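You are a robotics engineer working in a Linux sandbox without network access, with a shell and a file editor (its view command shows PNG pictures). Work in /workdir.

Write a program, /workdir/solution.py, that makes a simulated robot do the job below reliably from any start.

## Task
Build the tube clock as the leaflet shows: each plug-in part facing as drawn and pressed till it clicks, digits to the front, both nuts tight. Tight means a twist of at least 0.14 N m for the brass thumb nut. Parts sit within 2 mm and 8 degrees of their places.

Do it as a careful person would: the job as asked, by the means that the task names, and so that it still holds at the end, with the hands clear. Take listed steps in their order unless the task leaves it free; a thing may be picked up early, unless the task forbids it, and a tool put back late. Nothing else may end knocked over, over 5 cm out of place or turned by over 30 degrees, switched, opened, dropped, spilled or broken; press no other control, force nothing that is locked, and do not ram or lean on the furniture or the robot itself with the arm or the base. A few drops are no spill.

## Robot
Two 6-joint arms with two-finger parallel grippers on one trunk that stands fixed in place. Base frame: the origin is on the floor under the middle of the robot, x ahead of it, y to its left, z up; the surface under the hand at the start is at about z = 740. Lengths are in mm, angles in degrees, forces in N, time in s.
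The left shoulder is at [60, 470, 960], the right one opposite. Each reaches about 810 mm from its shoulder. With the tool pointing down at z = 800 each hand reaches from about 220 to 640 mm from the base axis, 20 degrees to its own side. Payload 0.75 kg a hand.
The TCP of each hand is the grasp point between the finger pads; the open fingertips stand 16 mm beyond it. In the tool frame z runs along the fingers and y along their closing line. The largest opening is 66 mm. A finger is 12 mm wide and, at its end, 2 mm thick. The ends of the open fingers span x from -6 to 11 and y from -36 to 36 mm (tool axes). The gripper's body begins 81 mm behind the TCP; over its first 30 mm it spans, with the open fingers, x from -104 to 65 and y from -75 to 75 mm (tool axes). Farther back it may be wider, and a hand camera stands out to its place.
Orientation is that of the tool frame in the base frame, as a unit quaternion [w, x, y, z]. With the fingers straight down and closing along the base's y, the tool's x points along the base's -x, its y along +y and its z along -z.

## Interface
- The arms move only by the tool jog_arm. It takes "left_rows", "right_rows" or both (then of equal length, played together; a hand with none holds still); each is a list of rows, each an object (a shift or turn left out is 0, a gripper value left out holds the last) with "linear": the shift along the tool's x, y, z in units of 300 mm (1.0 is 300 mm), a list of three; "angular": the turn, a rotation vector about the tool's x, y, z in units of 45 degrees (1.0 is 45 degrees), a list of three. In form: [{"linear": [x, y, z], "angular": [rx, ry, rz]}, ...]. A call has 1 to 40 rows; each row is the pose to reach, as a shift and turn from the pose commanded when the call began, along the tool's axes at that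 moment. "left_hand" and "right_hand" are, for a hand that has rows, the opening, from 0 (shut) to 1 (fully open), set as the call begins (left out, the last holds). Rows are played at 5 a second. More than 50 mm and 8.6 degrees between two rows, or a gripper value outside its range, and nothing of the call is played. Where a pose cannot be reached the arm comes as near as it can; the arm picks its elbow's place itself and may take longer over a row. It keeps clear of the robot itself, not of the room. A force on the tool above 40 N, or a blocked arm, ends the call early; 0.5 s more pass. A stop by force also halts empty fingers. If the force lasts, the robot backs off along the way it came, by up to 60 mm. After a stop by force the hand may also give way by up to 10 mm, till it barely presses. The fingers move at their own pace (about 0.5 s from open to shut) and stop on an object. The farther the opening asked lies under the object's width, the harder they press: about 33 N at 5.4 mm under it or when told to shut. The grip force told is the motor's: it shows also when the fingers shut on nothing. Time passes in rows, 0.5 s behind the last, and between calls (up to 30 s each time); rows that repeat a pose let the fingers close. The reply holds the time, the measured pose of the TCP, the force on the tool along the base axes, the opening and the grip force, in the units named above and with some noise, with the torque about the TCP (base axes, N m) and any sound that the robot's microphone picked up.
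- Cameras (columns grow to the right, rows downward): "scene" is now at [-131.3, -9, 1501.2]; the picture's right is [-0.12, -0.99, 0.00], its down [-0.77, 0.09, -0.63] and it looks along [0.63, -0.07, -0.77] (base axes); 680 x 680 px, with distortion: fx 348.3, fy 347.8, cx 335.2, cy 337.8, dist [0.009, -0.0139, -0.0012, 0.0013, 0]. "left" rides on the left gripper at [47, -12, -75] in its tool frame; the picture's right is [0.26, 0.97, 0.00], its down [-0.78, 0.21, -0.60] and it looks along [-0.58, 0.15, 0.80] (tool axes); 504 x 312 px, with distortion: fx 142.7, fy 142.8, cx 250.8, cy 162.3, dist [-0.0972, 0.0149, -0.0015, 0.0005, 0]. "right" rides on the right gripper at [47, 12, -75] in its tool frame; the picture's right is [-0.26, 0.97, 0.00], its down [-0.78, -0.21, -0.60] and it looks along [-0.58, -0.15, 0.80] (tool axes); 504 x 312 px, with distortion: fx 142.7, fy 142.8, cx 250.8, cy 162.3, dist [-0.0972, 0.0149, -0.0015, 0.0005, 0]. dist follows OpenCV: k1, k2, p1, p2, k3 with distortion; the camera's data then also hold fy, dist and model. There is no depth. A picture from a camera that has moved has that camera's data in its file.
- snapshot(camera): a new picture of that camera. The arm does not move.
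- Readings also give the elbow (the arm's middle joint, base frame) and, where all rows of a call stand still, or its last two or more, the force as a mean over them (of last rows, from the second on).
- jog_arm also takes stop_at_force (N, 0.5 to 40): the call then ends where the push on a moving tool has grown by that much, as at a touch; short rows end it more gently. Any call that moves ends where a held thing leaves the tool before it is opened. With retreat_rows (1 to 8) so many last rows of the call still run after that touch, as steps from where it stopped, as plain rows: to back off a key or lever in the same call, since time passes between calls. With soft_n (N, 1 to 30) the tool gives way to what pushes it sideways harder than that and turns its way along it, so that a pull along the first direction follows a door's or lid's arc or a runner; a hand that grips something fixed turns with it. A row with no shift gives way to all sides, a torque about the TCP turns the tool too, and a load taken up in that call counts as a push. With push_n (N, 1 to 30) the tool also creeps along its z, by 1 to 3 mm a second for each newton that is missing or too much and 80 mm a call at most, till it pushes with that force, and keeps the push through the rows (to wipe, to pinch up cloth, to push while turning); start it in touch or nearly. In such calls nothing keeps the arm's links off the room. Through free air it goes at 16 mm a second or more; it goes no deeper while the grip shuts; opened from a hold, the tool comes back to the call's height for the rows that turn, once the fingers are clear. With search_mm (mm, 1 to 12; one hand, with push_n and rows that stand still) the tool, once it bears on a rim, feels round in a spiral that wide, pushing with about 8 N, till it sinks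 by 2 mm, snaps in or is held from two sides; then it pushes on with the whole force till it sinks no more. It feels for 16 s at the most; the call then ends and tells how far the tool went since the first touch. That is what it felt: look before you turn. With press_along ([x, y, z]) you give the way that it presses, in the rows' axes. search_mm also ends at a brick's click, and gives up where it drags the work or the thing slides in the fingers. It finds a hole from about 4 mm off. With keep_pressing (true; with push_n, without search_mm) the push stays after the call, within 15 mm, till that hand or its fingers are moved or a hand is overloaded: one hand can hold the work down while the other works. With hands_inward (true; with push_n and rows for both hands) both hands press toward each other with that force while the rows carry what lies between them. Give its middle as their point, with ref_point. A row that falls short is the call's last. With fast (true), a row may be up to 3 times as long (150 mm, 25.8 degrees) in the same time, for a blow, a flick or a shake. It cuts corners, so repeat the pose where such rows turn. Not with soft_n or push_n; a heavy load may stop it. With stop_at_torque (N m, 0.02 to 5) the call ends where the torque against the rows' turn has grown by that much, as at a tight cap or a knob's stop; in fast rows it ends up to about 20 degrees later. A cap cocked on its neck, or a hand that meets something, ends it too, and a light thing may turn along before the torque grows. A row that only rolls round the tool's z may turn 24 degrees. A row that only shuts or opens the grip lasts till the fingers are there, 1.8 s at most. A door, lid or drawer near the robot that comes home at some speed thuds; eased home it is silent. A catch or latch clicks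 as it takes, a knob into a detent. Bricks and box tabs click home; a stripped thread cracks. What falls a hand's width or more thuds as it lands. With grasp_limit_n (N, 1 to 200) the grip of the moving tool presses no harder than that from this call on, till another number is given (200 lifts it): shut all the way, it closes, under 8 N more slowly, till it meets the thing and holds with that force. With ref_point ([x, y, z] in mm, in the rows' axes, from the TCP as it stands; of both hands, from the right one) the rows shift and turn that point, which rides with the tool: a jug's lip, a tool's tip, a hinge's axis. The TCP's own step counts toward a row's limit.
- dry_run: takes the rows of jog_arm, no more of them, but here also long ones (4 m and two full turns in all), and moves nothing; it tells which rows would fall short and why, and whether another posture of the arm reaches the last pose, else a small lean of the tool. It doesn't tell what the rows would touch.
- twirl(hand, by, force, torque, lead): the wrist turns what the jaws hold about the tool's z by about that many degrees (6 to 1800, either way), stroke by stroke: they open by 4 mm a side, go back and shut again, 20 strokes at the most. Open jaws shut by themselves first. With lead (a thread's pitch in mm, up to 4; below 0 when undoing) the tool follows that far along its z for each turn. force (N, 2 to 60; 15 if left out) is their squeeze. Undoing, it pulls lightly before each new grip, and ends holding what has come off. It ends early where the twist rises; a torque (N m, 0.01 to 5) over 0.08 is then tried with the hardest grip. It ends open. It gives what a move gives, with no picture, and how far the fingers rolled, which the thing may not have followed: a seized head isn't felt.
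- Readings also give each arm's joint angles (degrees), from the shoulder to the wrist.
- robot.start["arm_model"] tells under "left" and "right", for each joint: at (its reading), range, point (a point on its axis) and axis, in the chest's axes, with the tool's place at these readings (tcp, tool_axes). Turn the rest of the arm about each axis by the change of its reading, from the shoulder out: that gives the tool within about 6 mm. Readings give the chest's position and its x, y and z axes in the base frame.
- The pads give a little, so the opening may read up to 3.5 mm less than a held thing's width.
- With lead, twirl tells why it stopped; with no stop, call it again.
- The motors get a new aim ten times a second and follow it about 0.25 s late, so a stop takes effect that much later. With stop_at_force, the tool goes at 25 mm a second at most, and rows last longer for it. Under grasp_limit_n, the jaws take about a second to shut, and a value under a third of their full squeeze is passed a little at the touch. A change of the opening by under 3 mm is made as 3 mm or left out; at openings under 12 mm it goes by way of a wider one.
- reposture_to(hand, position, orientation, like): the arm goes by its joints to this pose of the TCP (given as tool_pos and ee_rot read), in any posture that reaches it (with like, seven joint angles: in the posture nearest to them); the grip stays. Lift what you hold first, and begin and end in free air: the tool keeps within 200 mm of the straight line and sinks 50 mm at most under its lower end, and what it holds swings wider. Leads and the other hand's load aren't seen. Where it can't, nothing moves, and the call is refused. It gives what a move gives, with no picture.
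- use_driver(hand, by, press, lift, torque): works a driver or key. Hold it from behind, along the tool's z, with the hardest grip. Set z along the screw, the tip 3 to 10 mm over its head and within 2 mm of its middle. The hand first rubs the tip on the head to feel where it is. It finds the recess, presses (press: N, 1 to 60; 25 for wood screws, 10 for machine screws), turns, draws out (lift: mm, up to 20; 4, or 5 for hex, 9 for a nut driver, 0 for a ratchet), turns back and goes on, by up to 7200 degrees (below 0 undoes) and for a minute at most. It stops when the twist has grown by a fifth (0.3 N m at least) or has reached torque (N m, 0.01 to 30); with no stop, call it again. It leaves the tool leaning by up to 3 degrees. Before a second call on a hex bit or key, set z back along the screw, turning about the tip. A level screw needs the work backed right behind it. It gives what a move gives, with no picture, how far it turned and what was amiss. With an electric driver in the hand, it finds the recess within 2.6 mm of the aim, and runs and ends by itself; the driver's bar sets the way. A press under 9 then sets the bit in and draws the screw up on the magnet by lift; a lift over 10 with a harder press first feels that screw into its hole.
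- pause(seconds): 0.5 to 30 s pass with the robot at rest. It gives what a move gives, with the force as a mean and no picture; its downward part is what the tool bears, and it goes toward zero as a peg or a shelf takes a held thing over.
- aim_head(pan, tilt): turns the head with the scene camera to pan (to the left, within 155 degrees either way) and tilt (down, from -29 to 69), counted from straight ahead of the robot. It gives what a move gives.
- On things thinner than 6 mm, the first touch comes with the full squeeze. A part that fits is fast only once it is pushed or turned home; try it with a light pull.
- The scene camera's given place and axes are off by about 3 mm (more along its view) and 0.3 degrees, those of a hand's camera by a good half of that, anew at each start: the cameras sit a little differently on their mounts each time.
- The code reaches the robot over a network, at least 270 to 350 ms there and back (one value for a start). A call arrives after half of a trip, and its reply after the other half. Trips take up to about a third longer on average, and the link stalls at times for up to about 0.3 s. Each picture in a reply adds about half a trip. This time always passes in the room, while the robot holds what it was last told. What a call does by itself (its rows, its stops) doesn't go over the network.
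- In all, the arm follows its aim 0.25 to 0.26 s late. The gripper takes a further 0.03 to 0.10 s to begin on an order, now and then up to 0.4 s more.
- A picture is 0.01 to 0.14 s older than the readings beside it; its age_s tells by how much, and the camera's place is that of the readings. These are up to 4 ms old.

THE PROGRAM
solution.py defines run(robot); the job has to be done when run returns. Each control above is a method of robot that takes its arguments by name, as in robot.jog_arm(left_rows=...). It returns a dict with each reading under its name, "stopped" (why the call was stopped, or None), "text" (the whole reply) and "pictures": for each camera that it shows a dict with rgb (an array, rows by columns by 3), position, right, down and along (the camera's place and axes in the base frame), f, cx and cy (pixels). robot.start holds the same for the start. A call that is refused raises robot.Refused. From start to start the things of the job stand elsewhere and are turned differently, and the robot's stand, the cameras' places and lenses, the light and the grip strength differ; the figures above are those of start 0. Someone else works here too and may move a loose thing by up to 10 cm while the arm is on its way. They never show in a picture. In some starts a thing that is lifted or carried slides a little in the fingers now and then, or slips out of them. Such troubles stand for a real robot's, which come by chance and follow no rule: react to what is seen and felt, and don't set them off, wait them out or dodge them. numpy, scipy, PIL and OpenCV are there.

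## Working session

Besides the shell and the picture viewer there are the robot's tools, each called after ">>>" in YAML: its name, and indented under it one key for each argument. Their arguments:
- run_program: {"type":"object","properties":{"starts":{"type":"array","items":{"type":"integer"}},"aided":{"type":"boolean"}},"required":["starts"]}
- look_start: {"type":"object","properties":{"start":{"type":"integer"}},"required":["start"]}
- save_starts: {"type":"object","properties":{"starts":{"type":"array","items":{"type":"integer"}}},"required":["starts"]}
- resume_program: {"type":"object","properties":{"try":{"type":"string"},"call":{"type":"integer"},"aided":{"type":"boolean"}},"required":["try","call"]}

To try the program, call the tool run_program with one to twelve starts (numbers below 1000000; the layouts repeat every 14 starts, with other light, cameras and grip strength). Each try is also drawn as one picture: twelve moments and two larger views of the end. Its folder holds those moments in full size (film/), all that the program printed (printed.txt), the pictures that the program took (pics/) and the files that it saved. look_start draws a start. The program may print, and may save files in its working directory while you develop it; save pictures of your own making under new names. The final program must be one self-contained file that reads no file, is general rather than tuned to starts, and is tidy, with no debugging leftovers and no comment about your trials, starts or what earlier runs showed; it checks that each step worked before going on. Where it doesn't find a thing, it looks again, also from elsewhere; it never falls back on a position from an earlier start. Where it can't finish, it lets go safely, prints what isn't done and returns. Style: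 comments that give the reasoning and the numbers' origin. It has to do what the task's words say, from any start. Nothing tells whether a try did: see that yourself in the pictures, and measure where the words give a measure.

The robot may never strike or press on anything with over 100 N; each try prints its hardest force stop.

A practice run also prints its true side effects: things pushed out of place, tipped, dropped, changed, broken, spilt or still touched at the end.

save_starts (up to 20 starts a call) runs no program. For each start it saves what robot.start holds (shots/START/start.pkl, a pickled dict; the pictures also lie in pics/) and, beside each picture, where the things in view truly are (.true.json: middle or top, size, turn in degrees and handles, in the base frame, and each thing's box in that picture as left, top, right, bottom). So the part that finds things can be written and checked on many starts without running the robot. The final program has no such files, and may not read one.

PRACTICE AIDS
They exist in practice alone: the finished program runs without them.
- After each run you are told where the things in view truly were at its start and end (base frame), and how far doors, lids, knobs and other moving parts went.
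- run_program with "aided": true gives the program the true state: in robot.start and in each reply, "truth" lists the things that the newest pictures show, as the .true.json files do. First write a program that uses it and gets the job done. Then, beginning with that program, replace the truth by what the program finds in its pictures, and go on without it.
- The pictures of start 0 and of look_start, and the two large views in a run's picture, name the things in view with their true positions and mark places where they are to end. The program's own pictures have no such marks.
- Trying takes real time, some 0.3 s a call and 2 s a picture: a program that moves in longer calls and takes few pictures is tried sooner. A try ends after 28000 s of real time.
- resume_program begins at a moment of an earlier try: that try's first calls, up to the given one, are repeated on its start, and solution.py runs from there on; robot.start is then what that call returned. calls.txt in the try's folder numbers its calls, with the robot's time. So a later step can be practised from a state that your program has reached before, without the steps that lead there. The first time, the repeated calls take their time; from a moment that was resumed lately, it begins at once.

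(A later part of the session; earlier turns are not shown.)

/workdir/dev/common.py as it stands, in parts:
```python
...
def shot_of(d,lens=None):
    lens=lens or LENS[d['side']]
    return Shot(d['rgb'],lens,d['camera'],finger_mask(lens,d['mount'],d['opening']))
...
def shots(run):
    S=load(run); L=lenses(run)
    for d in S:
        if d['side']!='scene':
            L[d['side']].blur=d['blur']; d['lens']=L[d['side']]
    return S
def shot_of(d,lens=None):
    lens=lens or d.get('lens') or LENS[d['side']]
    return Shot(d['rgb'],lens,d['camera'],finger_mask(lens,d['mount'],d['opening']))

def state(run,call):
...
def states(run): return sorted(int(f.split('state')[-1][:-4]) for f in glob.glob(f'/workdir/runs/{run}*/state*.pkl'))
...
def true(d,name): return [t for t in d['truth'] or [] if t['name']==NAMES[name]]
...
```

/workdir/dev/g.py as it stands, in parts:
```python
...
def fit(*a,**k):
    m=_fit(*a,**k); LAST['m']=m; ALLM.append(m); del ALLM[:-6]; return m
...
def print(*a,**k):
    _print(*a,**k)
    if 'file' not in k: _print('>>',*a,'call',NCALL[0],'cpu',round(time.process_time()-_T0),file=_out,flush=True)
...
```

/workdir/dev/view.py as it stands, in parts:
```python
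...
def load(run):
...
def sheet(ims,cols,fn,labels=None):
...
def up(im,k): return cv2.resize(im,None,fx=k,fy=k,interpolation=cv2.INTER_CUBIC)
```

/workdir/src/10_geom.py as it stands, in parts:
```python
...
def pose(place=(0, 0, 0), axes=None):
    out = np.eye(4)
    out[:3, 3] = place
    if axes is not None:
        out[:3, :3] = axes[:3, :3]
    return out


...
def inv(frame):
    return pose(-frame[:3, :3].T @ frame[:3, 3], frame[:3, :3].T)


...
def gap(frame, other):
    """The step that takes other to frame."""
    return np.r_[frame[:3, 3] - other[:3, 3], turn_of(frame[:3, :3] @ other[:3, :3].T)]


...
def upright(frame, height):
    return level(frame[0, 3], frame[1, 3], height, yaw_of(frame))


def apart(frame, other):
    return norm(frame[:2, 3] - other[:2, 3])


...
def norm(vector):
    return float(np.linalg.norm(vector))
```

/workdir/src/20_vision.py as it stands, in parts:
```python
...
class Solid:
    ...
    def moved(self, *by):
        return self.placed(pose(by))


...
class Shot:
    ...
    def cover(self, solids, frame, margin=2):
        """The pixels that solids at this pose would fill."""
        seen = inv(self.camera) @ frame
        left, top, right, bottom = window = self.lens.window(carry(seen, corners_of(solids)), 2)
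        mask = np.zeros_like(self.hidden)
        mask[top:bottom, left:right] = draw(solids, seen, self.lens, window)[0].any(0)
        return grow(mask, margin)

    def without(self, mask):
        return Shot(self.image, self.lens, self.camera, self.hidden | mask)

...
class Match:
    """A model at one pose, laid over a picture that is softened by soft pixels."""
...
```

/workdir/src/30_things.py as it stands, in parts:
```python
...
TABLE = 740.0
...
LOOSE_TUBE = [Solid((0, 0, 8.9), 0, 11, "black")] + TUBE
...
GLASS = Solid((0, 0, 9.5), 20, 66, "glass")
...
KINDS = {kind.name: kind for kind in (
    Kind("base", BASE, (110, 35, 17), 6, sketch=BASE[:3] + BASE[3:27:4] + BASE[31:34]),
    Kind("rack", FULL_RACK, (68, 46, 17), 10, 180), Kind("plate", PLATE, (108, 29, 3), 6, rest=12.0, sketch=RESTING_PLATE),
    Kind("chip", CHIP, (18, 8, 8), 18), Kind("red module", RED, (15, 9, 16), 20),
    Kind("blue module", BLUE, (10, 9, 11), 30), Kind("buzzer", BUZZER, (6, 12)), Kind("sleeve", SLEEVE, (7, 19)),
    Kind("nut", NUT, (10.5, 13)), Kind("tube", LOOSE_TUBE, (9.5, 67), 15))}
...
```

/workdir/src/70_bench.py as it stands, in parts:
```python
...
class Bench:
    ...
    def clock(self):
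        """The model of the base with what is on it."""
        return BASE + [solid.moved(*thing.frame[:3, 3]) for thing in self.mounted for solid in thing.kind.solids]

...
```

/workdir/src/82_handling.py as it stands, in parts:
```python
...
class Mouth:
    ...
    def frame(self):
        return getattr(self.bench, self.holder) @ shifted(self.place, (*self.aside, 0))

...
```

View /workdir/runs/057_start44/film.png

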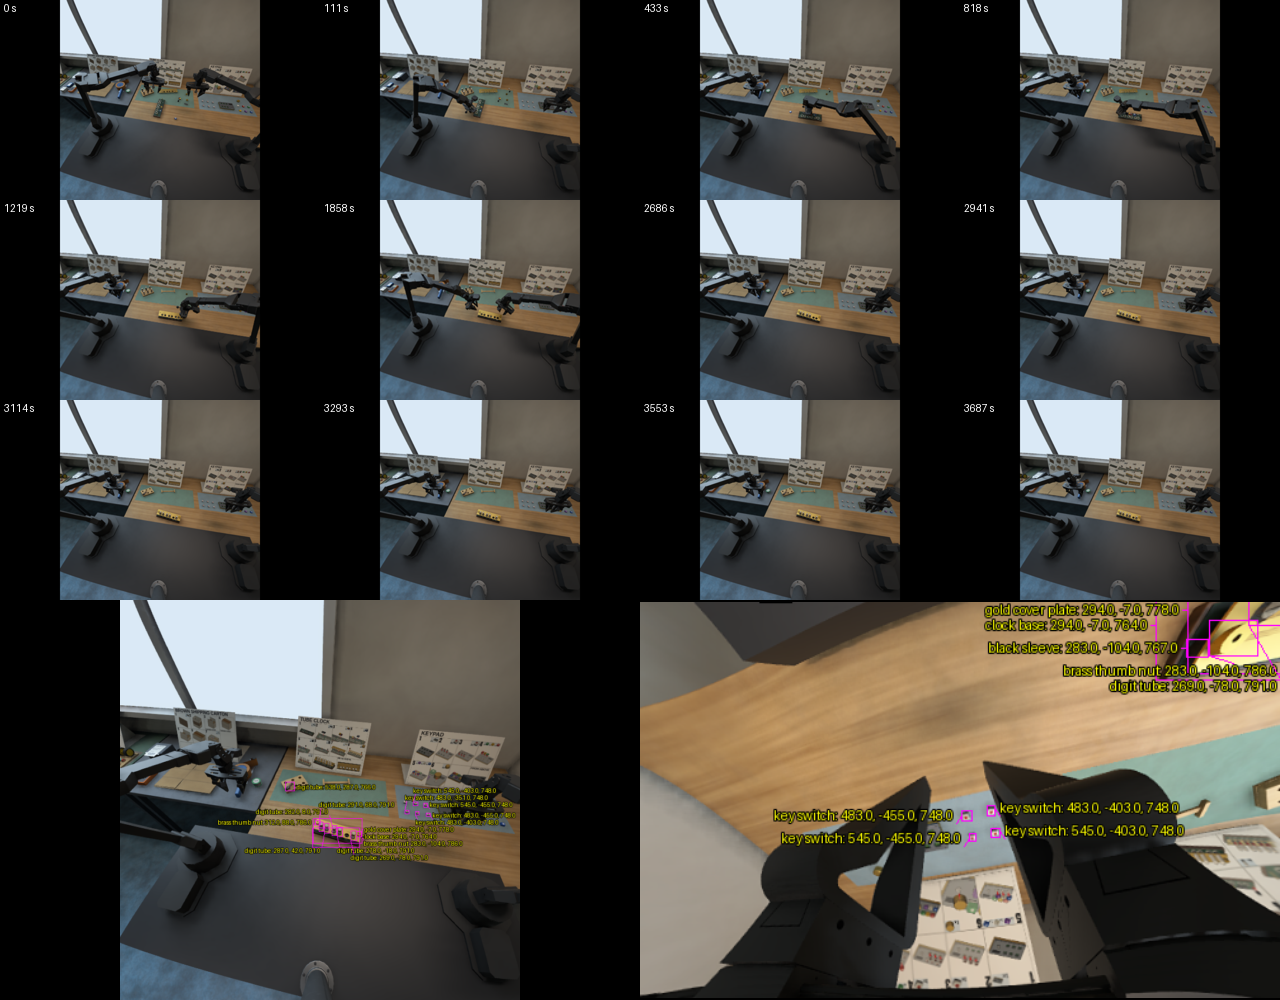

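```bash
cd /workdir/dev; cat show.py common.py | head -80; python - <<'E'
import pickle,numpy as np
np.set_printoptions(suppress=True,precision=2,linewidth=200)
L=pickle.load(open('/workdir/runs/057_start44/log.pkl','rb'))
for i in range(160,181):
    s=L[i]
    T=[t for t in s['truth'] if t['name']=='digit tube']
    b=[t for t in s['truth'] if t['name']=='clock base']
    p=[t for t in s['truth'] if 'plate' in t['name']]
    if 'camera' not in s: continue
    t=min(T,key=lambda t:np.linalg.norm(np.array(t['centre'])-s['camera'][:3,3]-70*s['camera'][:3,2]))
    print(i,s['tag'],s['call'],s['opening'],{k:v for k,v in t.items() if k in('centre','yaw','tilt','foot_top_z')},b and (b[0]['centre'],b[0]['yaw']),p and (p[0]['centre'],p[0]['yaw']))
print(t)
E
cd ../runs/057_start41; grep -n -B45 -A25 "does not go" out.txt | cut -c1-200
```

```text
from common import *
# usage: show.py run cols scale idx...   (crop round the fingertips; scale<=1.5 shows whole pictures)
S=load(sys.argv[1]); cols=int(sys.argv[2]); k=float(sys.argv[3]); idx=[int(i) for i in sys.argv[4:]] or [i for i in range(len(S)) if S[i]['side']!='scene']
ims=[]
for i in idx:
    d=S[i]
    if d['side']=='scene' or k<=1.5: ims.append(up(d['rgb'],k)); continue
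    c=LENS[d['side']].pixels(carry(inv(d['mount']),np.array([4.,0,18])))
    w,h=170,130; x0,y0=int(c[0]-w/2),int(c[1]-h*.55)
    ims.append(up(d['rgb'][y0:y0+h,x0:x0+w],k))
sheet(ims,cols,'/workdir/v/a.png',[f"{i} {S[i]['tag']}" for i in idx])
import sys; sys.path.insert(0,'/workdir/dev')
from view import *
import glob,json,os
from scipy.spatial.transform import Rotation
for _f in sorted(glob.glob('/workdir/src/[0-9]*.py')): exec(compile(open(_f).read(),_f,'exec'))
np.set_printoptions(suppress=True,precision=2,linewidth=200)
def q2R(q): return Rotation.from_quat([q[1],q[2],q[3],q[0]]).as_matrix()
def campose(p):
    u,_,v=np.linalg.svd(np.stack([p['right'],p['down'],p['along']],1)); return pose(p['position'],u@v)
def start(i): return pickle.load(open(f'/workdir/shots/{i}/start.pkl','rb'))
_S3=start(3); LENS={s:Lens(_S3['pictures'][s]) for s in ('left','right')}
def shot_of(d,lens=None):
    lens=lens or LENS[d['side']]
    return Shot(d['rgb'],lens,d['camera'],finger_mask(lens,d['mount'],d['opening']))
def crop(sh,p,r,size=240):
    c=sh.pixels(np.array(p,float)); k=size/(2*r*143/norm(np.array(p)-sh.camera[:3,3]))
    return cv2.warpAffine(sh.image,np.array([[k,0,size/2-k*c[0]],[0,k,size/2-k*c[1]]]),(size,size),flags=cv2.INTER_CUBIC)

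def lenses(run):
    d=glob.glob(f'/workdir/runs/{run}*')[0]; L=pickle.load(open(d+'/lenses.pkl','rb')); out={}
    for k,v in L.items():
        if 'rgb' in v: out[k]=Lens(v)
        else: out[k]=Lens.__new__(Lens); out[k].__dict__.update(v)
    return out
def shots(run):
    S=load(run); L=lenses(run)
    for d in S:
        if d['side']!='scene':
            L[d['side']].blur=d['blur']; d['lens']=L[d['side']]
    return S
def shot_of(d,lens=None):
    lens=lens or d.get('lens') or LENS[d['side']]
    return Shot(d['rgb'],lens,d['camera'],finger_mask(lens,d['mount'],d['opening']))

def state(run,call):
    d=glob.glob(f'/workdir/runs/{run}*')[0]; L=lenses(run); G=globals()
    class U(pickle.Unpickler):
        def find_class(self,m,n): return G[n] if m=='sol' else super().find_class(m,n)
        def persistent_load(self,i):
            if i[0]=='kind': return LIES[i[1]][i[2]] if len(i)>2 and i[2] else KINDS[i[1]]
            if i[0]=='robot': return None
            L[i[1]].blur=i[2]; return L[i[1]]
    return U(open(f'{d}/state{call}.pkl','rb')).load()
def states(run): return sorted(int(f.split('state')[-1][:-4]) for f in glob.glob(f'/workdir/runs/{run}*/state*.pkl'))
NAMES={'base':'clock base','plate':'gold cover plate','rack':'tube rack','chip':'controller chip','red module':'red power module','blue module':'blue timer module','buzzer':'round buzzer','sleeve':'black sleeve','nut':'brass thumb nut','tube':'digit tube'}
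def true(d,name): return [t for t in d['truth'] or [] if t['name']==NAMES[name]]
def trio(m,k=3): return [up(m.image,k),up(m.drawn,k),up(128+3*m.error,k)]
160 see_gripped 1004 17.6 {'centre': [596.0, 286.0, 779.0], 'yaw': -41.0, 'tilt': 0, 'foot_top_z': [745.0, 812.0]} ([297.0, -17.0, 764.0], -96.0) ([297.0, -16.0, 778.0], -96.0)
161 see_both 1009 17.6 {'centre': [279.0, -60.0, 834.0], 'yaw': -96.0, 'tilt': 1, 'foot_top_z': [800.0, 867.0]} ([297.0, -17.0, 764.0], -96.0) ([297.0, -16.0, 778.0], -96.0)
162 see_both 1011 17.6 {'centre': [278.0, -61.0, 820.0], 'yaw': -96.0, 'tilt': 0, 'foot_top_z': [786.0, 853.0]} ([297.0, -17.0, 764.0], -96.0) ([297.0, -16.0, 778.0], -96.0)
163 see_both 1016 17.6 {'centre': [278.0, -62.0, 805.0], 'yaw': -96.0, 'tilt': 0, 'foot_top_z': [771.0, 838.0]} ([297.0, -17.0, 764.0], -96.0) ([297.0, -16.0, 778.0], -96.0)
164 see_both 1029 17.6 {'centre': [277.0, -62.0, 805.0], 'yaw': -96.0, 'tilt': 4, 'foot_top_z': [771.0, 839.0]} ([297.0, -17.0, 764.0], -96.0) ([297.0, -16.0, 778.0], -96.0)
165 see_both 1050 17.6 {'centre': [277.0, -61.0, 804.0], 'yaw': -97.0, 'tilt': 4, 'foot_top_z': [769.0, 838.0]} ([297.0, -16.0, 764.0], -96.0) ([297.0, -16.0, 778.0], -96.0)
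166 see_both 1064 17.6 {'centre': [276.0, -61.0, 799.0], 'yaw': -97.0, 'tilt': 5, 'foot_top_z': [764.0, 833.0]} ([297.0, -16.0, 764.0], -96.0) ([297.0, -15.0, 778.0], -96.0)
167 see_both 1084 17.6 {'centre': [277.0, -62.0, 806.0], 'yaw': -97.0, 'tilt': 6, 'foot_top_z': [771.0, 840.0]} ([297.0, -15.0, 764.0], -96.0) ([296.0, -15.0, 778.0], -96.0)
168 see_both 1108 17.6 {'centre': [277.0, -61.0, 805.0], 'yaw': -98.0, 'tilt': 8, 'foot_top_z': [770.0, 840.0]} ([296.0, -14.0, 764.0], -97.0) ([296.0, -14.0, 778.0], -97.0)
169 see_both 1126 17.6 {'centre': [276.0, -60.0, 804.0], 'yaw': -98.0, 'tilt': 7, 'foot_top_z': [769.0, 839.0]} ([295.0, -12.0, 764.0], -97.0) ([295.0, -12.0, 778.0], -98.0)
170 see_both 1149 17.6 {'centre': [523.0, 291.0, 814.0], 'yaw': -54.0, 'tilt': 8, 'foot_top_z': [779.0, 849.0]} ([294.0, -8.0, 764.0], -99.0) ([294.0, -8.0, 778.0], -99.0)
171 see_both 1151 17.6 {'centre': [523.0, 291.0, 799.0], 'yaw': -54.0, 'tilt': 8, 'foot_top_z': [764.0, 834.0]} ([294.0, -8.0, 764.0], -99.0) ([294.0, -8.0, 778.0], -99.0)
172 see_both 1159 17.6 {'centre': [527.0, 291.0, 790.0], 'yaw': -54.0, 'tilt': 11, 'foot_top_z': [754.0, 825.0]} ([294.0, -8.0, 764.0], -99.0) ([294.0, -8.0, 778.0], -99.0)
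173 see_both 1166 17.6 {'centre': [524.0, 292.0, 790.0], 'yaw': -55.0, 'tilt': 14, 'foot_top_z': [755.0, 826.0]} ([294.0, -8.0, 764.0], -99.0) ([294.0, -8.0, 778.0], -99.0)
174 see_both 1169 17.6 {'centre': [525.0, 291.0, 797.0], 'yaw': -55.0, 'tilt': 13, 'foot_top_z': [761.0, 833.0]} ([294.0, -8.0, 764.0], -99.0) ([294.0, -8.0, 778.0], -99.0)
175 see_both 1175 17.6 {'centre': [524.0, 292.0, 790.0], 'yaw': -55.0, 'tilt': 16, 'foot_top_z': [755.0, 826.0]} ([294.0, -8.0, 764.0], -99.0) ([294.0, -8.0, 778.0], -99.0)
176 see_both 1181 17.6 {'centre': [524.0, 291.0, 790.0], 'yaw': -56.0, 'tilt': 19, 'foot_top_z': [754.0, 826.0]} ([294.0, -8.0, 764.0], -99.0) ([294.0, -8.0, 778.0], -99.0)
177 see_both 1184 17.6 {'centre': [523.0, 292.0, 798.0], 'yaw': -56.0, 'tilt': 19, 'foot_top_z': [762.0, 834.0]} ([294.0, -8.0, 764.0], -99.0) ([294.0, -8.0, 778.0], -99.0)
178 see_both 1194 17.6 {'centre': [523.0, 291.0, 790.0], 'yaw': -58.0, 'tilt': 22, 'foot_top_z': [754.0, 826.0]} ([294.0, -8.0, 764.0], -99.0) ([294.0, -8.0, 778.0], -99.0)
179 see_both 1202 17.6 {'centre': [522.0, 293.0, 790.0], 'yaw': -59.0, 'tilt': 25, 'foot_top_z': [754.0, 826.0]} ([294.0, -8.0, 764.0], -99.0) ([294.0, -8.0, 778.0], -99.0)
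{'name': 'digit tube', 'centre': [522.0, 293.0, 790.0], 'size': [19.0, 19.0, 67.0], 'yaw': -59.0, 'tilt': 25, 'foot_top_z': [754.0, 826.0]}
246-  lower 6.5 depth 2.44 F [1.7 -2.9 0.8]
247-   base #146 0.49 0.68 moved [0.0 0.5 0.1 -0.0] err [5.0 4.2 1.1] 0.1
248-  land [0.0 0.0] 5 calls depth 2.01 at [0.1 -0.6]
249-  lower 6.5 depth 2.16 F [0.1 -1.7 6.2]
250-   base #147 0.43 0.68 moved [0.1 0.1 -0.2 0.0] err [5.1 4.3 0.9] 0.2
251-   base #148 0.51 0.68 moved [0.1 0.1 0.2 -0.1] err [5.2 4.5 1.1] 0.1
252-  land [1.1 0.0] 2 calls depth 2.04 at [-0.1 -0.1]
253-  lower 6.5 depth 2.12 F [-2.0 3.5 4.6]
254-   base #149 0.42 0.68 moved [-0.2 -0.0 -0.1 0.1] err [5.0 4.4 1.0] 0.2
255-  land [-1.1 0.0] 4 calls depth 1.46 at [-0.1 1.0]
256-   base #150 0.44 0.67 moved [0.2 -0.3 0.1 -0.1] err [5.2 4.2 1.1] 0.2
257-  land [0.0 1.1] 2 calls depth 2.12 at [-0.4 -0.2]
258-  lower 6.5 depth 2.24 F [1.0 -1.9 6.4]
259-   base #151 0.46 0.68 moved [-0.0 0.4 -0.1 -0.0] err [5.2 4.6 1.0] 0.2
260-  land [0.0 -1.1] 6 calls depth 2.04 at [0.2 -0.1]
261-  lower 6.5 depth 2.5 F [-0.1 -1.0 5.9]
262-   base #152 0.45 0.68 moved [-0.3 0.2 0.1 -0.0] err [4.9 4.7 1.1] 0.1
263-   base #153 0.44 0.68 moved [0.1 -0.6 -0.2 0.0] err [5.0 4.2 0.9] 0.2
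264-  land [0.0 0.0] 4 calls depth 2.25 at [0.1 0.4]
265-  lower 6.5 depth 2.16 F [-0.4 1.6 3.0]
266-   base #154 0.48 0.68 moved [0.1 0.2 0.3 -0.2] err [5.1 4.4 1.2] -0.0
267-  land [2.2 0.0] 5 calls depth 2.64 at [-0.8 -0.2]
268-  lower 6.5 depth 2.78 F [1.4 -2.2 5.3]
269-   base #155 0.46 0.68 moved [-0.2 0.0 -0.3 0.2] err [4.9 4.4 0.9] 0.2
270-   base #156 0.48 0.69 moved [0.3 0.1 0.3 0.1] err [5.2 4.5 1.1] 0.2
271-  land [-2.2 0.0] 4 calls depth 2.51 at [0.0 -0.4]
272-  lower 6.5 depth 2.6 F [1.8 -4.5 8.0]
273-   base #157 0.43 0.67 moved [-0.2 -0.5 -0.3 0.0] err [5.0 4.0 0.8] 0.3
274-  land [1.1 1.1] 6 calls depth 2.21 at [-0.1 -0.7]
275-  lower 6.5 depth 2.24 F [0.9 -2.1 6.7]
276-   base #158 0.48 0.68 moved [0.1 0.4 0.3 -0.1] err [5.0 4.4 1.2] 0.2
277-   base #159 0.5 0.68 moved [0.3 0.2 0.3 -0.1] err [5.3 4.6 1.5] 0.1
278-  land [-1.1 -1.1] 2 calls depth 2.76 at [0.0 -0.1]
279-  lower 6.5 depth 3.14 F [-1.7 1.4 4.0]
280-   base #160 0.41 0.67 moved [-0.2 -0.7 -0.5 0.1] err [5.1 3.9 1.0] 0.2
281-  land [1.1 -1.1] 4 calls depth 2.81 at [-0.5 -0.9]
282-  lower 6.5 depth 3.23 F [0.5 -1.3 4.3]
283-   base #161 0.48 0.68 moved [0.1 0.3 -0.2 -0.1] err [5.2 4.2 0.8] 0.2
284-   base #162 0.46 0.68 moved [0.0 0.1 0.2 0.1] err [5.2 4.3 1.0] 0.3
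285-  land [-1.1 1.1] 3 calls depth 2.67 at [-0.3 -1.0]
286-  lower 6.5 depth 2.73 F [-1.0 -2.2 5.3]
287-   base #163 0.4 0.67 moved [0.0 -0.3 0.0 -0.1] err [5.2 4.1 1.0] 0.2
288-  land [0.0 0.0] 4 calls depth 2.71 at [-0.7 -0.4]
289-  lower 6.5 depth 2.92 F [-1.2 2.5 5.6]
290-   base #164 0.47 0.67 moved [-0.3 0.0 0.0 -0.1] err [4.9 4.0 1.0] 0.1
291:>> Trouble: the tube does not go into its place. call 998 cpu 220
292-== recover call 998 last shot #164 last scores 0.45 0.40 0.48 0.47
293- line 2435, in mount  line 2383, in plug_in  line 2370, in set_tube  line 2141, in insert  line 2109, in pecks
294-  land [0.0 0.0] 2 calls depth 1.94 at [-0.3 -0.4]
295-  lower 6.5 depth 2.12 F [1.1 -0.2 6.1]
296-  land [0.0 0.0] 4 calls depth 1.37 at [0.0 -1.0]
297-  land [0.7 0.0] 5 calls depth 1.92 at [0.2 0.3]
298-  lower 6.5 depth 2.01 F [-3.0 1.9 3.0]
299-  land [-0.7 0.0] 6 calls depth 1.32 at [-0.5 1.5]
300-  land [0.0 0.7] 4 calls depth 3.57 at [1.4 -0.2]
301-  lower 6.5 depth 7.93 F [1.0 0.3 -0.5]
302-  lower 11.0 depth 12.69 F [-3.6 0.8 -0.9]
303-survey #172 base err [4.9 -1.0 0.0] 0.1  rack 
304-== tube call 1046
305-  face #176 4 views 0.91 err [5.6 -2.1 -0.6] -0.9
306-  plan tube [587.6 231.9] 171.08 left lean 5 roll 0 w 19.0 to [294.3 5.4] leeway 15.21 24.33
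307-   loose #177 tube 0.86 moved [0.2 -0.1 0.0] err [5.8 -2.3 -0.6] -0.9
308-   loose #178 tube 0.83 moved [-0.3 -0.2 0.0] err [5.6 -2.4 -0.6] -0.9
309-   gripped #179 0.82 moved [-0.0 -0.1 0.0 -0.0] tip 44.86 err [5.5 -2.6 -0.6] -0.9
310-  took tube open 17.2 grip 25.9 call 1073
311-   held #180 1.0 err [5.5 -1.4 -0.1] -1.7 tilt 1
312-   held #181 0.6 moved [-0.6 0.4 -0.6 -0.2 -0.6 -0.2] err [4.1 -0.3 0.7] -1.5 tilt 1
313-  land [0.0 0.0] 5 calls depth 3.13 at [0.6 0.3]
314-  lower 6.5 depth 7.16 F [-0.6 2.5 -1.3]
315-  lower 18.5 depth 19.33 F [-0.6 0.5 -1.7]
316-   press 8.0 F [-0.7 1.3 10.1] moved [0.0 0.1 -0.9] z 19.3
```

```bash
cd /workdir/dev; python show.py 057_start44 3 1 161 162 163 165 169 170 172 176 179
```

```text
(no output)
```

View /workdir/v/a.png

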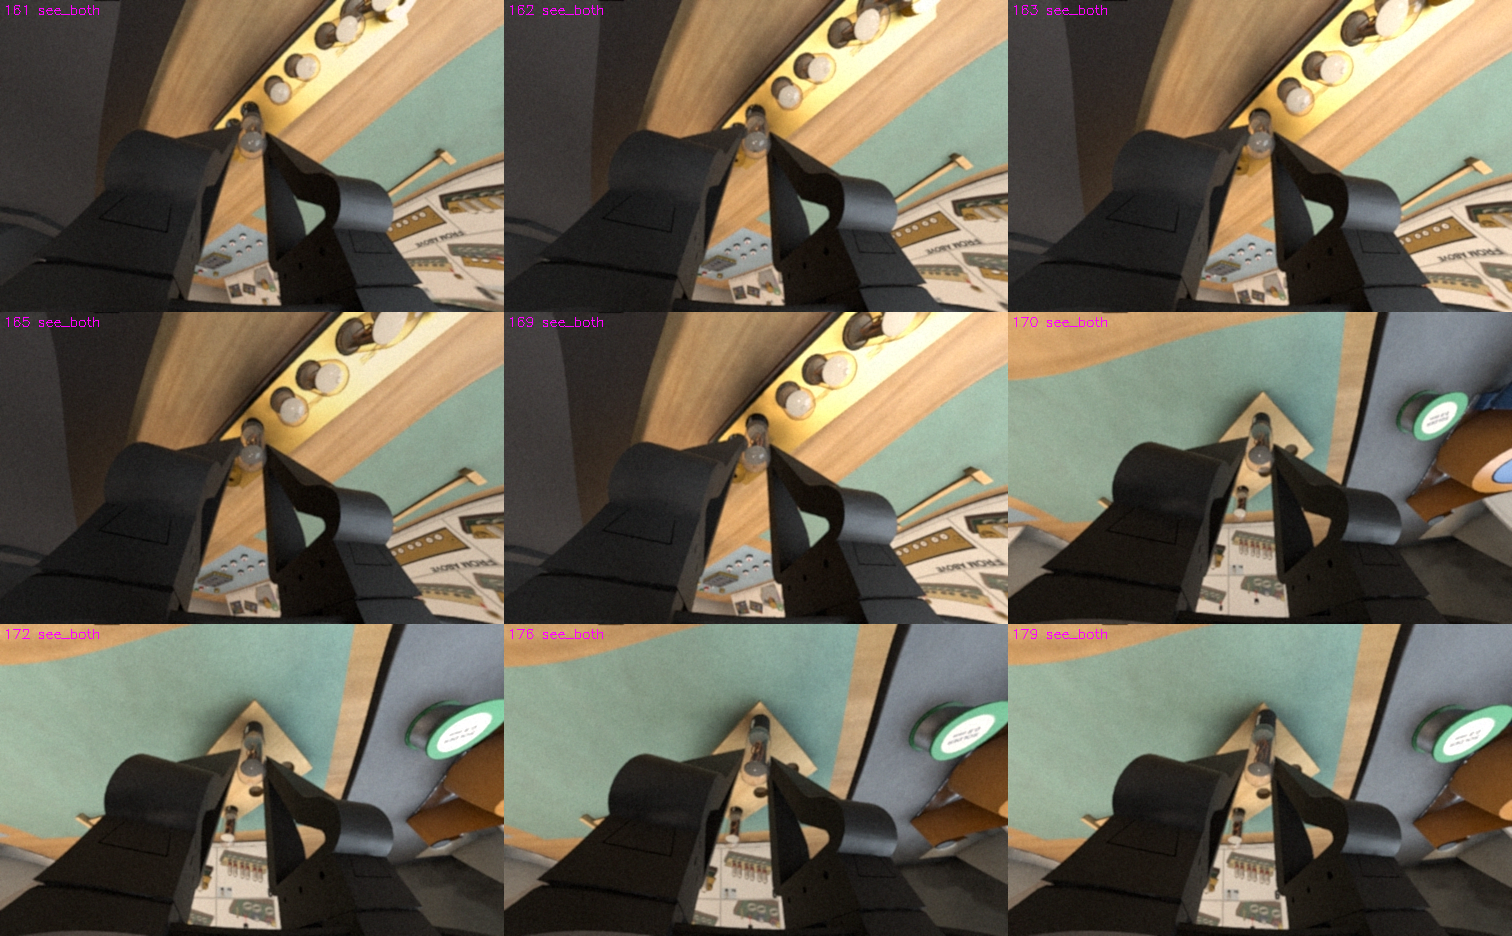

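```bash
cd /workdir/runs/057_start41; sed -n 228,247p out.txt | cut -c1-200; cd /workdir/dev; python - <<'E'
import pickle,numpy as np
np.set_printoptions(suppress=True,precision=2,linewidth=200)
L=pickle.load(open('/workdir/runs/057_start41/log.pkl','rb'))
for i in range(141,172):
    s=L[i]
    T=[t for t in s['truth'] if t['name']=='digit tube']
    b=[t for t in s['truth'] if t['name']=='clock base']
    if 'camera' not in s: continue
    t=min(T,key=lambda t:np.linalg.norm(np.array(t['centre'])-s['camera'][:3,3]-70*s['camera'][:3,2]))
    print(i,s['tag'],s['call'],s['opening'],{k:v for k,v in t.items() if k in('centre','yaw','tilt','foot_top_z')},b and (b[0]['centre'],b[0]['yaw']))
E
```

```text
  lower 6.5 depth 9.45 F [-0.1 1.3 -1.2]
  lower 18.5 depth 17.41 F [-0.7 1.3 -0.8]
   press 8.0 F [-0.4 1.3 9.2] moved [0.2 0.4 -2.1] z 20.0
   HEARD snap 856
   press 16.0 F [0.1 -0.4 17.9] moved [0.1 -0.1 -1.1] z 18.9
>> tube: in place call 860 cpu 160
== tube call 860
  face #140 3 views 0.86 err [5.4 -1.2 -0.7] 1.4
  plan tube [634.4 212.8] -139.57 left lean 20 roll 0 w 19.0 to [294.3 5.3] leeway 6.18 15.04
   loose #141 tube 0.92 moved [0.8 -0.7 -0.0] err [6.2 -1.9 -0.7] 1.4
   loose #142 tube 0.89 moved [0.5 0.4 0.0] err [6.6 -1.5 -0.7] 1.4
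   gripped #143 0.81 moved [-0.7 -0.1 0.2 -0.0] tip 46.47 err [7.3 -1.2 -1.7] 1.4 tilt 1
  took tube open 17.2 grip 25.5 call 894
   held #144 1.0 err [5.6 0.4 -1.1] 0.1
   base #144 0.68 0.66 moved [0.1 4.5 2.4 -0.0] err [5.0 3.4 1.4] 0.1
   held #145 1.0 err [4.9 0.4 -1.6] 0.9
   base #145 0.58 0.67 moved [-0.0 0.3 -0.5 0.0] err [4.9 3.8 0.9] 0.2
  land [0.0 0.0] 3 calls depth 2.02 at [-0.8 -0.3]
  lower 6.5 depth 2.44 F [1.7 -2.9 0.8]
   base #146 0.49 0.68 moved [0.0 0.5 0.1 -0.0] err [5.0 4.2 1.1] 0.1
141 see_loose 874 33.0 {'centre': [629.0, 214.0, 778.0], 'yaw': -141.0, 'tilt': 0, 'foot_top_z': [745.0, 812.0]} ([302.0, -8.0, 764.0], -96.0)
142 see_loose 876 33.0 {'centre': [629.0, 214.0, 778.0], 'yaw': -141.0, 'tilt': 0, 'foot_top_z': [745.0, 812.0]} ([302.0, -8.0, 764.0], -96.0)
143 see_gripped 892 17.2 {'centre': [629.0, 214.0, 779.0], 'yaw': -141.0, 'tilt': 1, 'foot_top_z': [746.0, 813.0]} ([302.0, -8.0, 764.0], -96.0)
144 see_both 897 17.2 {'centre': [290.0, 4.0, 842.0], 'yaw': -96.0, 'tilt': 0, 'foot_top_z': [809.0, 876.0]} ([302.0, -8.0, 764.0], -96.0)
145 see_both 899 17.2 {'centre': [290.0, 10.0, 824.0], 'yaw': -97.0, 'tilt': 0, 'foot_top_z': [791.0, 858.0]} ([302.0, -8.0, 764.0], -96.0)
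146 see_both 905 17.2 {'centre': [290.0, 8.0, 812.0], 'yaw': -96.0, 'tilt': 1, 'foot_top_z': [779.0, 846.0]} ([302.0, -8.0, 764.0], -96.0)
147 see_both 912 17.2 {'centre': [289.0, 10.0, 813.0], 'yaw': -97.0, 'tilt': 0, 'foot_top_z': [779.0, 847.0]} ([302.0, -8.0, 764.0], -96.0)
148 see_both 915 17.2 {'centre': [291.0, 8.0, 820.0], 'yaw': -97.0, 'tilt': 1, 'foot_top_z': [786.0, 853.0]} ([302.0, -8.0, 764.0], -96.0)
149 see_both 919 17.2 {'centre': [289.0, 9.0, 813.0], 'yaw': -96.0, 'tilt': 0, 'foot_top_z': [779.0, 846.0]} ([302.0, -8.0, 764.0], -96.0)
150 see_both 926 17.2 {'centre': [291.0, 10.0, 821.0], 'yaw': -96.0, 'tilt': 0, 'foot_top_z': [787.0, 854.0]} ([302.0, -8.0, 764.0], -96.0)
151 see_both 930 17.2 {'centre': [291.0, 10.0, 813.0], 'yaw': -96.0, 'tilt': 1, 'foot_top_z': [779.0, 847.0]} ([302.0, -8.0, 764.0], -96.0)
152 see_both 938 17.2 {'centre': [288.0, 10.0, 813.0], 'yaw': -96.0, 'tilt': 2, 'foot_top_z': [779.0, 847.0]} ([302.0, -8.0, 764.0], -96.0)
153 see_both 941 17.2 {'centre': [289.0, 9.0, 819.0], 'yaw': -96.0, 'tilt': 2, 'foot_top_z': [785.0, 853.0]} ([302.0, -8.0, 764.0], -96.0)
154 see_both 947 17.2 {'centre': [290.0, 10.0, 813.0], 'yaw': -96.0, 'tilt': 2, 'foot_top_z': [779.0, 847.0]} ([302.0, -8.0, 764.0], -96.0)
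155 see_both 954 17.2 {'centre': [290.0, 9.0, 813.0], 'yaw': -96.0, 'tilt': 2, 'foot_top_z': [779.0, 847.0]} ([302.0, -8.0, 764.0], -96.0)
156 see_both 957 17.2 {'centre': [289.0, 8.0, 817.0], 'yaw': -96.0, 'tilt': 2, 'foot_top_z': [783.0, 851.0]} ([302.0, -8.0, 764.0], -96.0)
157 see_both 963 17.2 {'centre': [290.0, 12.0, 813.0], 'yaw': -96.0, 'tilt': 3, 'foot_top_z': [779.0, 847.0]} ([302.0, -8.0, 764.0], -96.0)
158 see_both 971 17.2 {'centre': [290.0, 9.0, 813.0], 'yaw': -96.0, 'tilt': 3, 'foot_top_z': [779.0, 847.0]} ([302.0, -8.0, 764.0], -96.0)
159 see_both 974 17.2 {'centre': [291.0, 8.0, 821.0], 'yaw': -96.0, 'tilt': 3, 'foot_top_z': [787.0, 855.0]} ([302.0, -8.0, 764.0], -96.0)
160 see_both 978 17.2 {'centre': [289.0, 12.0, 813.0], 'yaw': -96.0, 'tilt': 4, 'foot_top_z': [779.0, 847.0]} ([302.0, -8.0, 764.0], -96.0)
161 see_both 984 17.2 {'centre': [287.0, 10.0, 812.0], 'yaw': -96.0, 'tilt': 6, 'foot_top_z': [778.0, 847.0]} ([302.0, -8.0, 764.0], -96.0)
162 see_both 987 17.2 {'centre': [288.0, 9.0, 817.0], 'yaw': -96.0, 'tilt': 6, 'foot_top_z': [782.0, 851.0]} ([302.0, -8.0, 764.0], -96.0)
163 see_both 992 17.2 {'centre': [290.0, 13.0, 813.0], 'yaw': -95.0, 'tilt': 7, 'foot_top_z': [778.0, 847.0]} ([302.0, -8.0, 764.0], -96.0)
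164 see_both 998 17.2 {'centre': [290.0, 12.0, 813.0], 'yaw': -95.0, 'tilt': 6, 'foot_top_z': [778.0, 847.0]} ([302.0, -8.0, 764.0], -96.0)
165 see_both 1003 17.2 {'centre': [581.0, 234.0, 814.0], 'yaw': 173.0, 'tilt': 7, 'foot_top_z': [779.0, 848.0]} ([302.0, -8.0, 764.0], -96.0)
166 see_both 1005 17.2 {'centre': [580.0, 232.0, 799.0], 'yaw': 173.0, 'tilt': 6, 'foot_top_z': [764.0, 833.0]} ([302.0, -8.0, 764.0], -96.0)
167 see_both 1010 17.2 {'centre': [583.0, 234.0, 790.0], 'yaw': 172.0, 'tilt': 5, 'foot_top_z': [756.0, 824.0]} ([302.0, -8.0, 764.0], -96.0)
168 see_both 1017 17.2 {'centre': [580.0, 235.0, 796.0], 'yaw': 173.0, 'tilt': 4, 'foot_top_z': [762.0, 831.0]} ([302.0, -8.0, 764.0], -96.0)
169 see_both 1024 17.2 {'centre': [582.0, 233.0, 790.0], 'yaw': 173.0, 'tilt': 3, 'foot_top_z': [756.0, 824.0]} ([302.0, -8.0, 764.0], -96.0)
170 see_both 1033 17.2 {'centre': [582.0, 231.0, 796.0], 'yaw': 172.0, 'tilt': 3, 'foot_top_z': [762.0, 830.0]} ([302.0, -8.0, 764.0], -96.0)
171 see_both 1039 17.2 {'centre': [580.0, 234.0, 784.0], 'yaw': 173.0, 'tilt': 2, 'foot_top_z': [750.0, 818.0]} ([302.0, -8.0, 764.0], -96.0)
```

```bash
cd /workdir/dev; cat > w1.py <<'E'
from common import *
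run='057_start41'
S=shots(run); J=state(run,860)
ims=[]
for i in (144,145,146,150):
    d=S[i]; sh=shot_of(d)
    b=J.bench
    sh=sh.without(sh.cover(LOOSE_TUBE,d['camera']@inv(d['mount'])@d['held'][1]))
    glass=[GLASS.moved(*t.frame[:3,3]) for t in b.mounted if t.kind.name=='tube']
    base=S[i+1]['base']
    sh=sh.without(sh.cover(glass,base,1))
    for B in (base,S[144]['base']):
        m=fit(sh,b.clock(),B,(4,4,1.5,.5,.5,3),(1.2,0),upright(B,TABLE))
        print(i,m.score,m.shown,gap(m.frame,S[144]['base']),np.sqrt(np.diag(np.linalg.inv(m.sure))))
    m=Match(sh,b.clock(),base,0)
    if i in (144,146):
        ims+= [up(sh.image[:200,60:460],2.4)]
        D=sh.image.copy(); D[m.part]=m.drawn; D[sh.hidden]*=.3; ims+=[up(D[:200,60:460],2.4)]
sheet(ims,2,'/workdir/v/a.png')
E
OMP_NUM_THREADS=1 python w1.py
```

```text
144 0.6319358646869659 0.6768695575164153 [ 0.12  5.18  2.35  0.05 -0.18 -0.03] [0.25 0.34 0.62 0.36 0.35 0.29]
144 0.7774615287780762 0.6817778368963179 [-0.41  0.12  2.2   0.03 -0.04 -0.02] [0.25 0.32 0.63 0.36 0.35 0.29]
145 0.578340619802475 0.6671822873639495 [ 0.06  4.91  1.86 -0.   -0.24  0.06] [0.25 0.32 0.55 0.36 0.35 0.3 ]
145 0.769539400935173 0.6709538474325732 [-0.41  0.2   1.69 -0.   -0.12  0.08] [0.25 0.31 0.56 0.36 0.35 0.29]
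146 0.46499305963516235 0.6843351942368108 [ 0.12  5.47  2.02 -0.02 -0.2   0.05] [0.25 0.33 0.51 0.36 0.35 0.3 ]
146 0.7325716912746429 0.6878599596253563 [-0.4   0.25  1.84 -0.05 -0.08  0.05] [0.25 0.31 0.52 0.36 0.35 0.3 ]
150 0.5077965557575226 0.6702308876075574 [ 0.3   5.34  2.08 -0.07 -0.24  0.05] [0.25 0.32 0.54 0.36 0.35 0.3 ]
150 0.7288338541984558 0.6738397027589125 [-0.18  0.48  1.82 -0.06 -0.09  0.07] [0.25 0.31 0.55 0.36 0.35 0.29]
```

View /workdir/v/a.png

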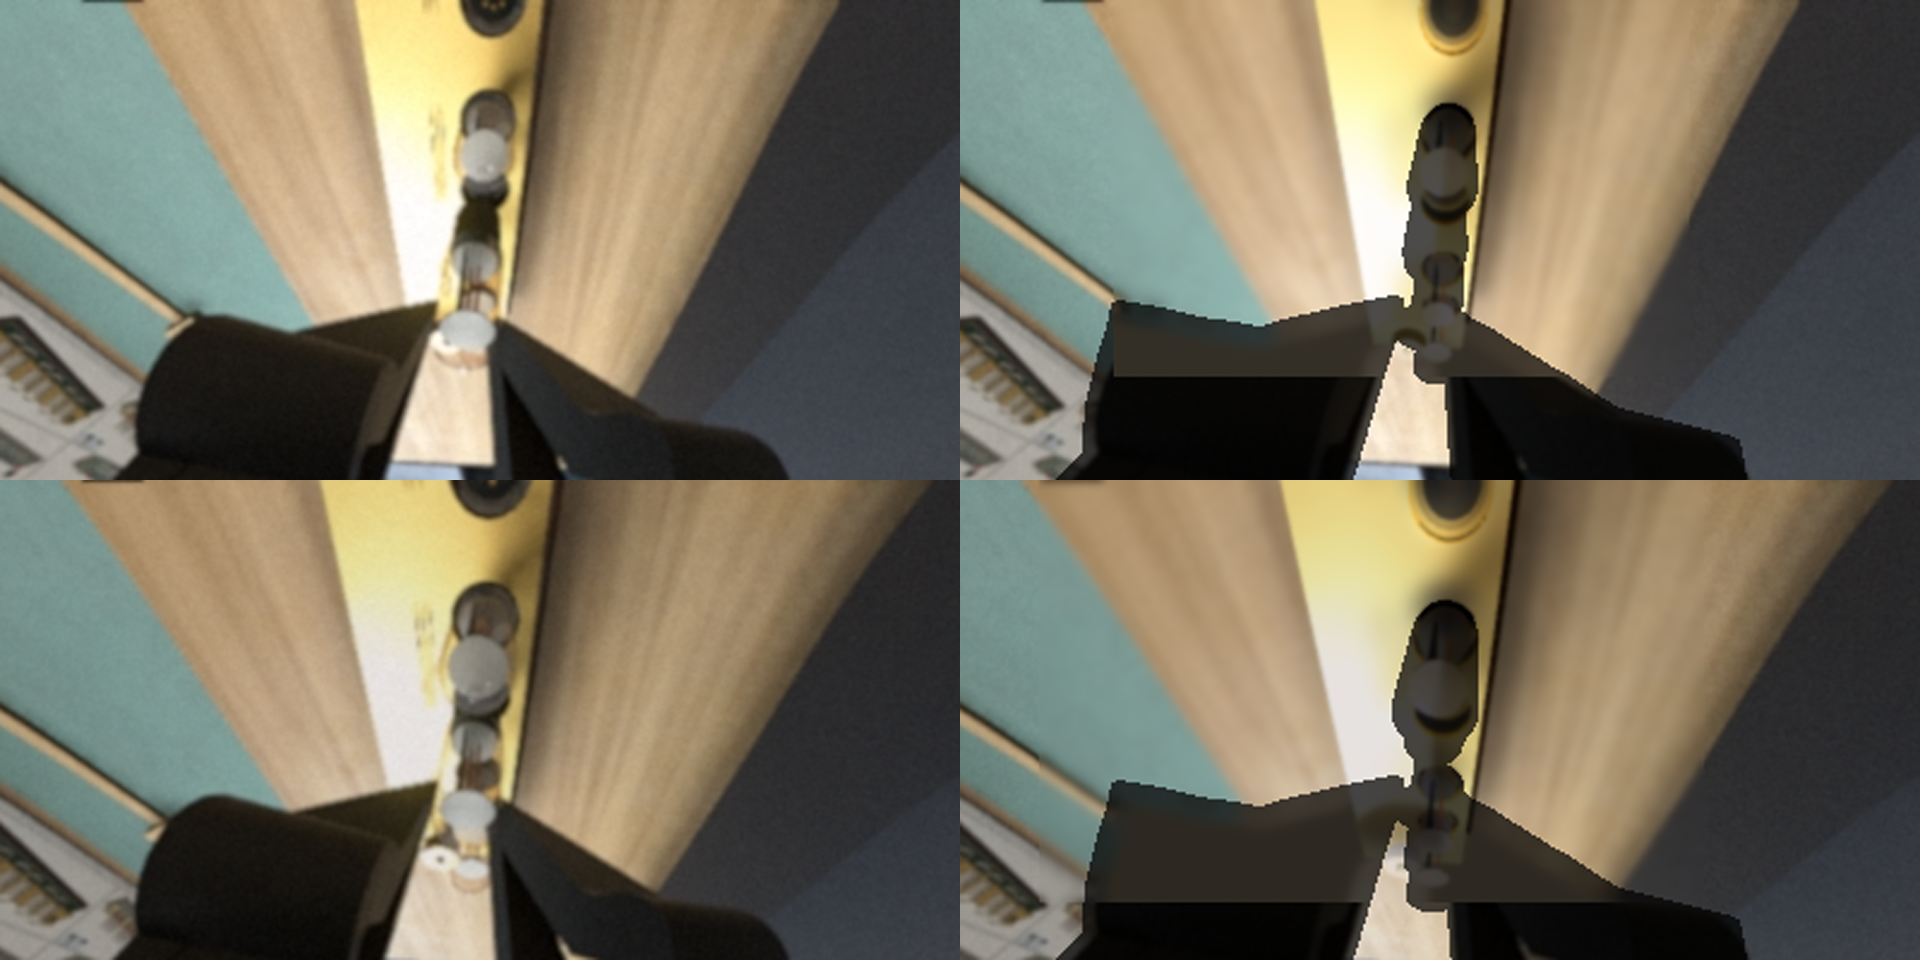

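```bash
cd /workdir/dev; cat > w2.py <<'E'
from common import *
import time
runs=sys.argv[1:]
for run in runs:
    S=shots(run); calls=states(run); cache={}
    out=[]
    t0=time.time()
    for i,d in enumerate(S):
        if d['tag']!='see_both' or not d['held'] or d['held'][0] not in('tube','nut'): continue
        c=max(k for k in calls if k<=d['call'])
        if c not in cache: cache={c:state(run,c)}
        b=cache[c].bench
        if apart(d['camera'],d['base'])>200: continue
        d['lens'].blur=d['blur']
        sh=shot_of(d)
        sh=sh.without(sh.cover(KINDS[d['held'][0]].solids,d['camera']@inv(d['mount'])@d['held'][1]))
        glass=[GLASS.moved(*t.frame[:3,3]) for t in b.mounted if t.kind.name=='tube']
        B=d['base']
        if glass: sh=sh.without(sh.cover(glass,B,1))
        K=upright(B,TABLE); M=b.clock()
        ms=[fit(sh,M,B,(4,4,1.5,.5,.5,3),(3,1.2,0),K)]+[fit(sh,M,B@pose(X*k),(4,4,1.5,.5,.5,3),(1.2,0),K) for k in (0,-4.5,4.5)]
        tb=true(d,'base')
        dx=[(inv(ms[0].frame)@m.frame)[0,3] for m in ms]
        best=int(np.argmax([m.score for m in ms]))
        flag=abs(dx[best])>1
        out.append((ms[0].score,ms[best].score,dx[best]))
        if flag: print(run,i,len(glass),' '.join('%.2f@%.1f'%(m.score,x) for m,x in zip(ms,dx)),'err',[ (m.frame[:2,3]-tb[0]['centre'][:2]).round(1) for m in (ms[0],ms[best])] if tb else '',flush=True)
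    out=np.array(out); print(run,len(out),'score pct',np.percentile(out[:,0],[0,10,50]),'time',round(time.time()-t0),flush=True)
E
export OMP_NUM_THREADS=1; ls ../runs | grep -E "^05[57]" | tr '\n' ' '; (timeout 560 python w2.py 057_start39 057_start41 057_start28 $(ls ../runs | grep ^055 | head -4) > o1.txt &  timeout 560 python w2.py 057_start35 057_start43 057_start44 $(ls ../runs | grep ^055 | tail -4) > o2.txt; wait); cat o1.txt o2.txt
```

```text
055_start28 055_start32 055_start34 055_start35 055_start36 055_start37 055_start38 055_start39 055_start40 055_start41 057_start28 057_start35 057_start39 057_start41 057_start43 057_start44 057_start39 127 1 0.77@0.0 0.77@-0.0 0.69@-0.7 0.77@1.2 err [array([-3.1,  1.2]), array([-3.1, -0. ])]
057_start39 24 score pct [0.56 0.75 0.84] time 81
057_start41 144 3 0.68@0.0 0.78@4.4 0.67@-0.4 0.50@8.8 err [array([5. , 3.5]), array([ 4.5, -0.9])]
057_start41 145 3 0.58@0.0 0.58@0.0 0.49@-4.1 0.77@4.5 err [array([5. , 3.7]), array([ 4.5, -0.8])]
057_start41 146 3 0.49@0.0 0.49@0.2 0.39@-3.8 0.73@5.1 err [array([5. , 4.3]), array([ 4.5, -0.7])]
057_start41 147 3 0.48@0.0 0.49@-0.1 0.41@-4.4 0.72@4.8 err [array([5.1, 4.3]), array([ 4.6, -0.5])]
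057_start41 148 3 0.52@0.0 0.52@-0.0 0.40@-4.2 0.72@5.3 err [array([5.2, 4.4]), array([ 4.7, -0.9])]
057_start41 149 3 0.46@0.0 0.47@-0.2 0.39@-4.5 0.72@4.9 err [array([5. , 4.4]), array([ 4.6, -0.5])]
057_start41 150 3 0.48@0.0 0.51@-0.4 0.45@-4.6 0.72@4.6 err [array([5.2, 4.2]), array([ 4.7, -0.4])]
057_start41 151 3 0.48@0.0 0.48@-0.0 0.38@-4.1 0.70@5.1 err [array([5.2, 4.6]), array([ 4.7, -0.5])]
057_start41 152 3 0.49@0.0 0.50@-0.2 0.41@-4.4 0.74@4.9 err [array([4.9, 4.8]), array([ 4.4, -0.1])]
057_start41 153 3 0.46@0.0 0.51@-0.6 0.43@-4.9 0.72@4.9 err [array([5.1, 4.2]), array([ 4.6, -0.6])]
057_start41 154 3 0.49@0.0 0.49@-0.1 0.39@-4.1 0.71@4.9 err [array([5.1, 4.4]), array([ 4.7, -0.5])]
057_start41 155 3 0.48@0.0 0.48@-0.1 0.39@-4.5 0.75@5.1 err [array([4.9, 4.4]), array([ 4.4, -0.6])]
057_start41 156 3 0.50@0.0 0.51@-0.1 0.40@-4.2 0.72@5.2 err [array([5.2, 4.5]), array([ 4.7, -0.7])]
057_start41 157 3 0.45@0.0 0.48@-0.4 0.44@-5.0 0.73@4.4 err [array([5., 4.]), array([ 4.6, -0.4])]
057_start41 158 3 0.48@0.0 0.48@0.1 0.37@-3.9 0.73@5.1 err [array([5.1, 4.5]), array([ 4.6, -0.6])]
057_start41 159 3 0.52@0.0 0.53@-0.1 0.41@-4.1 0.72@5.4 err [array([5.3, 4.6]), array([ 4.8, -0.7])]
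057_start41 160 3 0.42@0.0 0.47@-0.8 0.44@-5.3 0.75@4.4 err [array([5.1, 3.9]), array([ 4.7, -0.4])]
057_start41 161 3 0.48@0.0 0.46@0.1 0.38@-4.2 0.74@4.8 err [array([5.2, 4.2]), array([ 4.7, -0.6])]
057_start41 162 3 0.47@0.0 0.47@-0.1 0.38@-4.3 0.74@5.1 err [array([5.2, 4.3]), array([ 4.7, -0.7])]
057_start41 163 3 0.45@0.0 0.47@-0.3 0.42@-4.7 0.72@4.7 err [array([5.2, 4. ]), array([ 4.7, -0.7])]
057_start41 164 3 0.48@0.0 0.50@-0.2 0.43@-4.5 0.73@4.5 err [array([4.9, 4.1]), array([ 4.5, -0.4])]
057_start41 45 score pct [0.42 0.46 0.72] time 137
057_start28 25 score pct [0.73 0.83 0.86] time 107
055_start28 180 5 0.82@0.0 0.82@-0.0 0.82@0.1 0.83@1.0 err [array([ 3.1, -0.1]), array([ 3. , -1.2])]
055_start28 25 score pct [0.67 0.79 0.86] time 87
055_start32 24 score pct [0.69 0.75 0.84] time 64
055_start34 28 score pct [0.7  0.74 0.88] time 70
057_start35 24 score pct [0.44 0.71 0.83] time 80
057_start43 24 score pct [0.65 0.73 0.8 ] time 71
057_start44 153 3 0.78@0.0 0.79@0.0 0.78@0.0 0.80@1.1 err [array([1.1, 3.8]), array([1.1, 2.6])]
057_start44 31 score pct [0.73 0.78 0.88] time 140
055_start38 141 3 0.76@0.0 0.76@-0.1 0.51@-2.1 0.78@1.1 err [array([2., 5.]), array([2. , 3.9])]
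055_start38 24 score pct [0.72 0.76 0.85] time 92Traceback (most recent call last):
  File "/workdir/dev/w2.py", line 28, in <module>
    out=np.array(out); print(run,len(out),'score pct',np.percentile(out[:,0],[0,10,50]),'time',round(time.time()-t0),flush=True)
                                                                    ~~~^^^^^
IndexError: too many indices for array: array is 1-dimensional, but 2 were indexed
```

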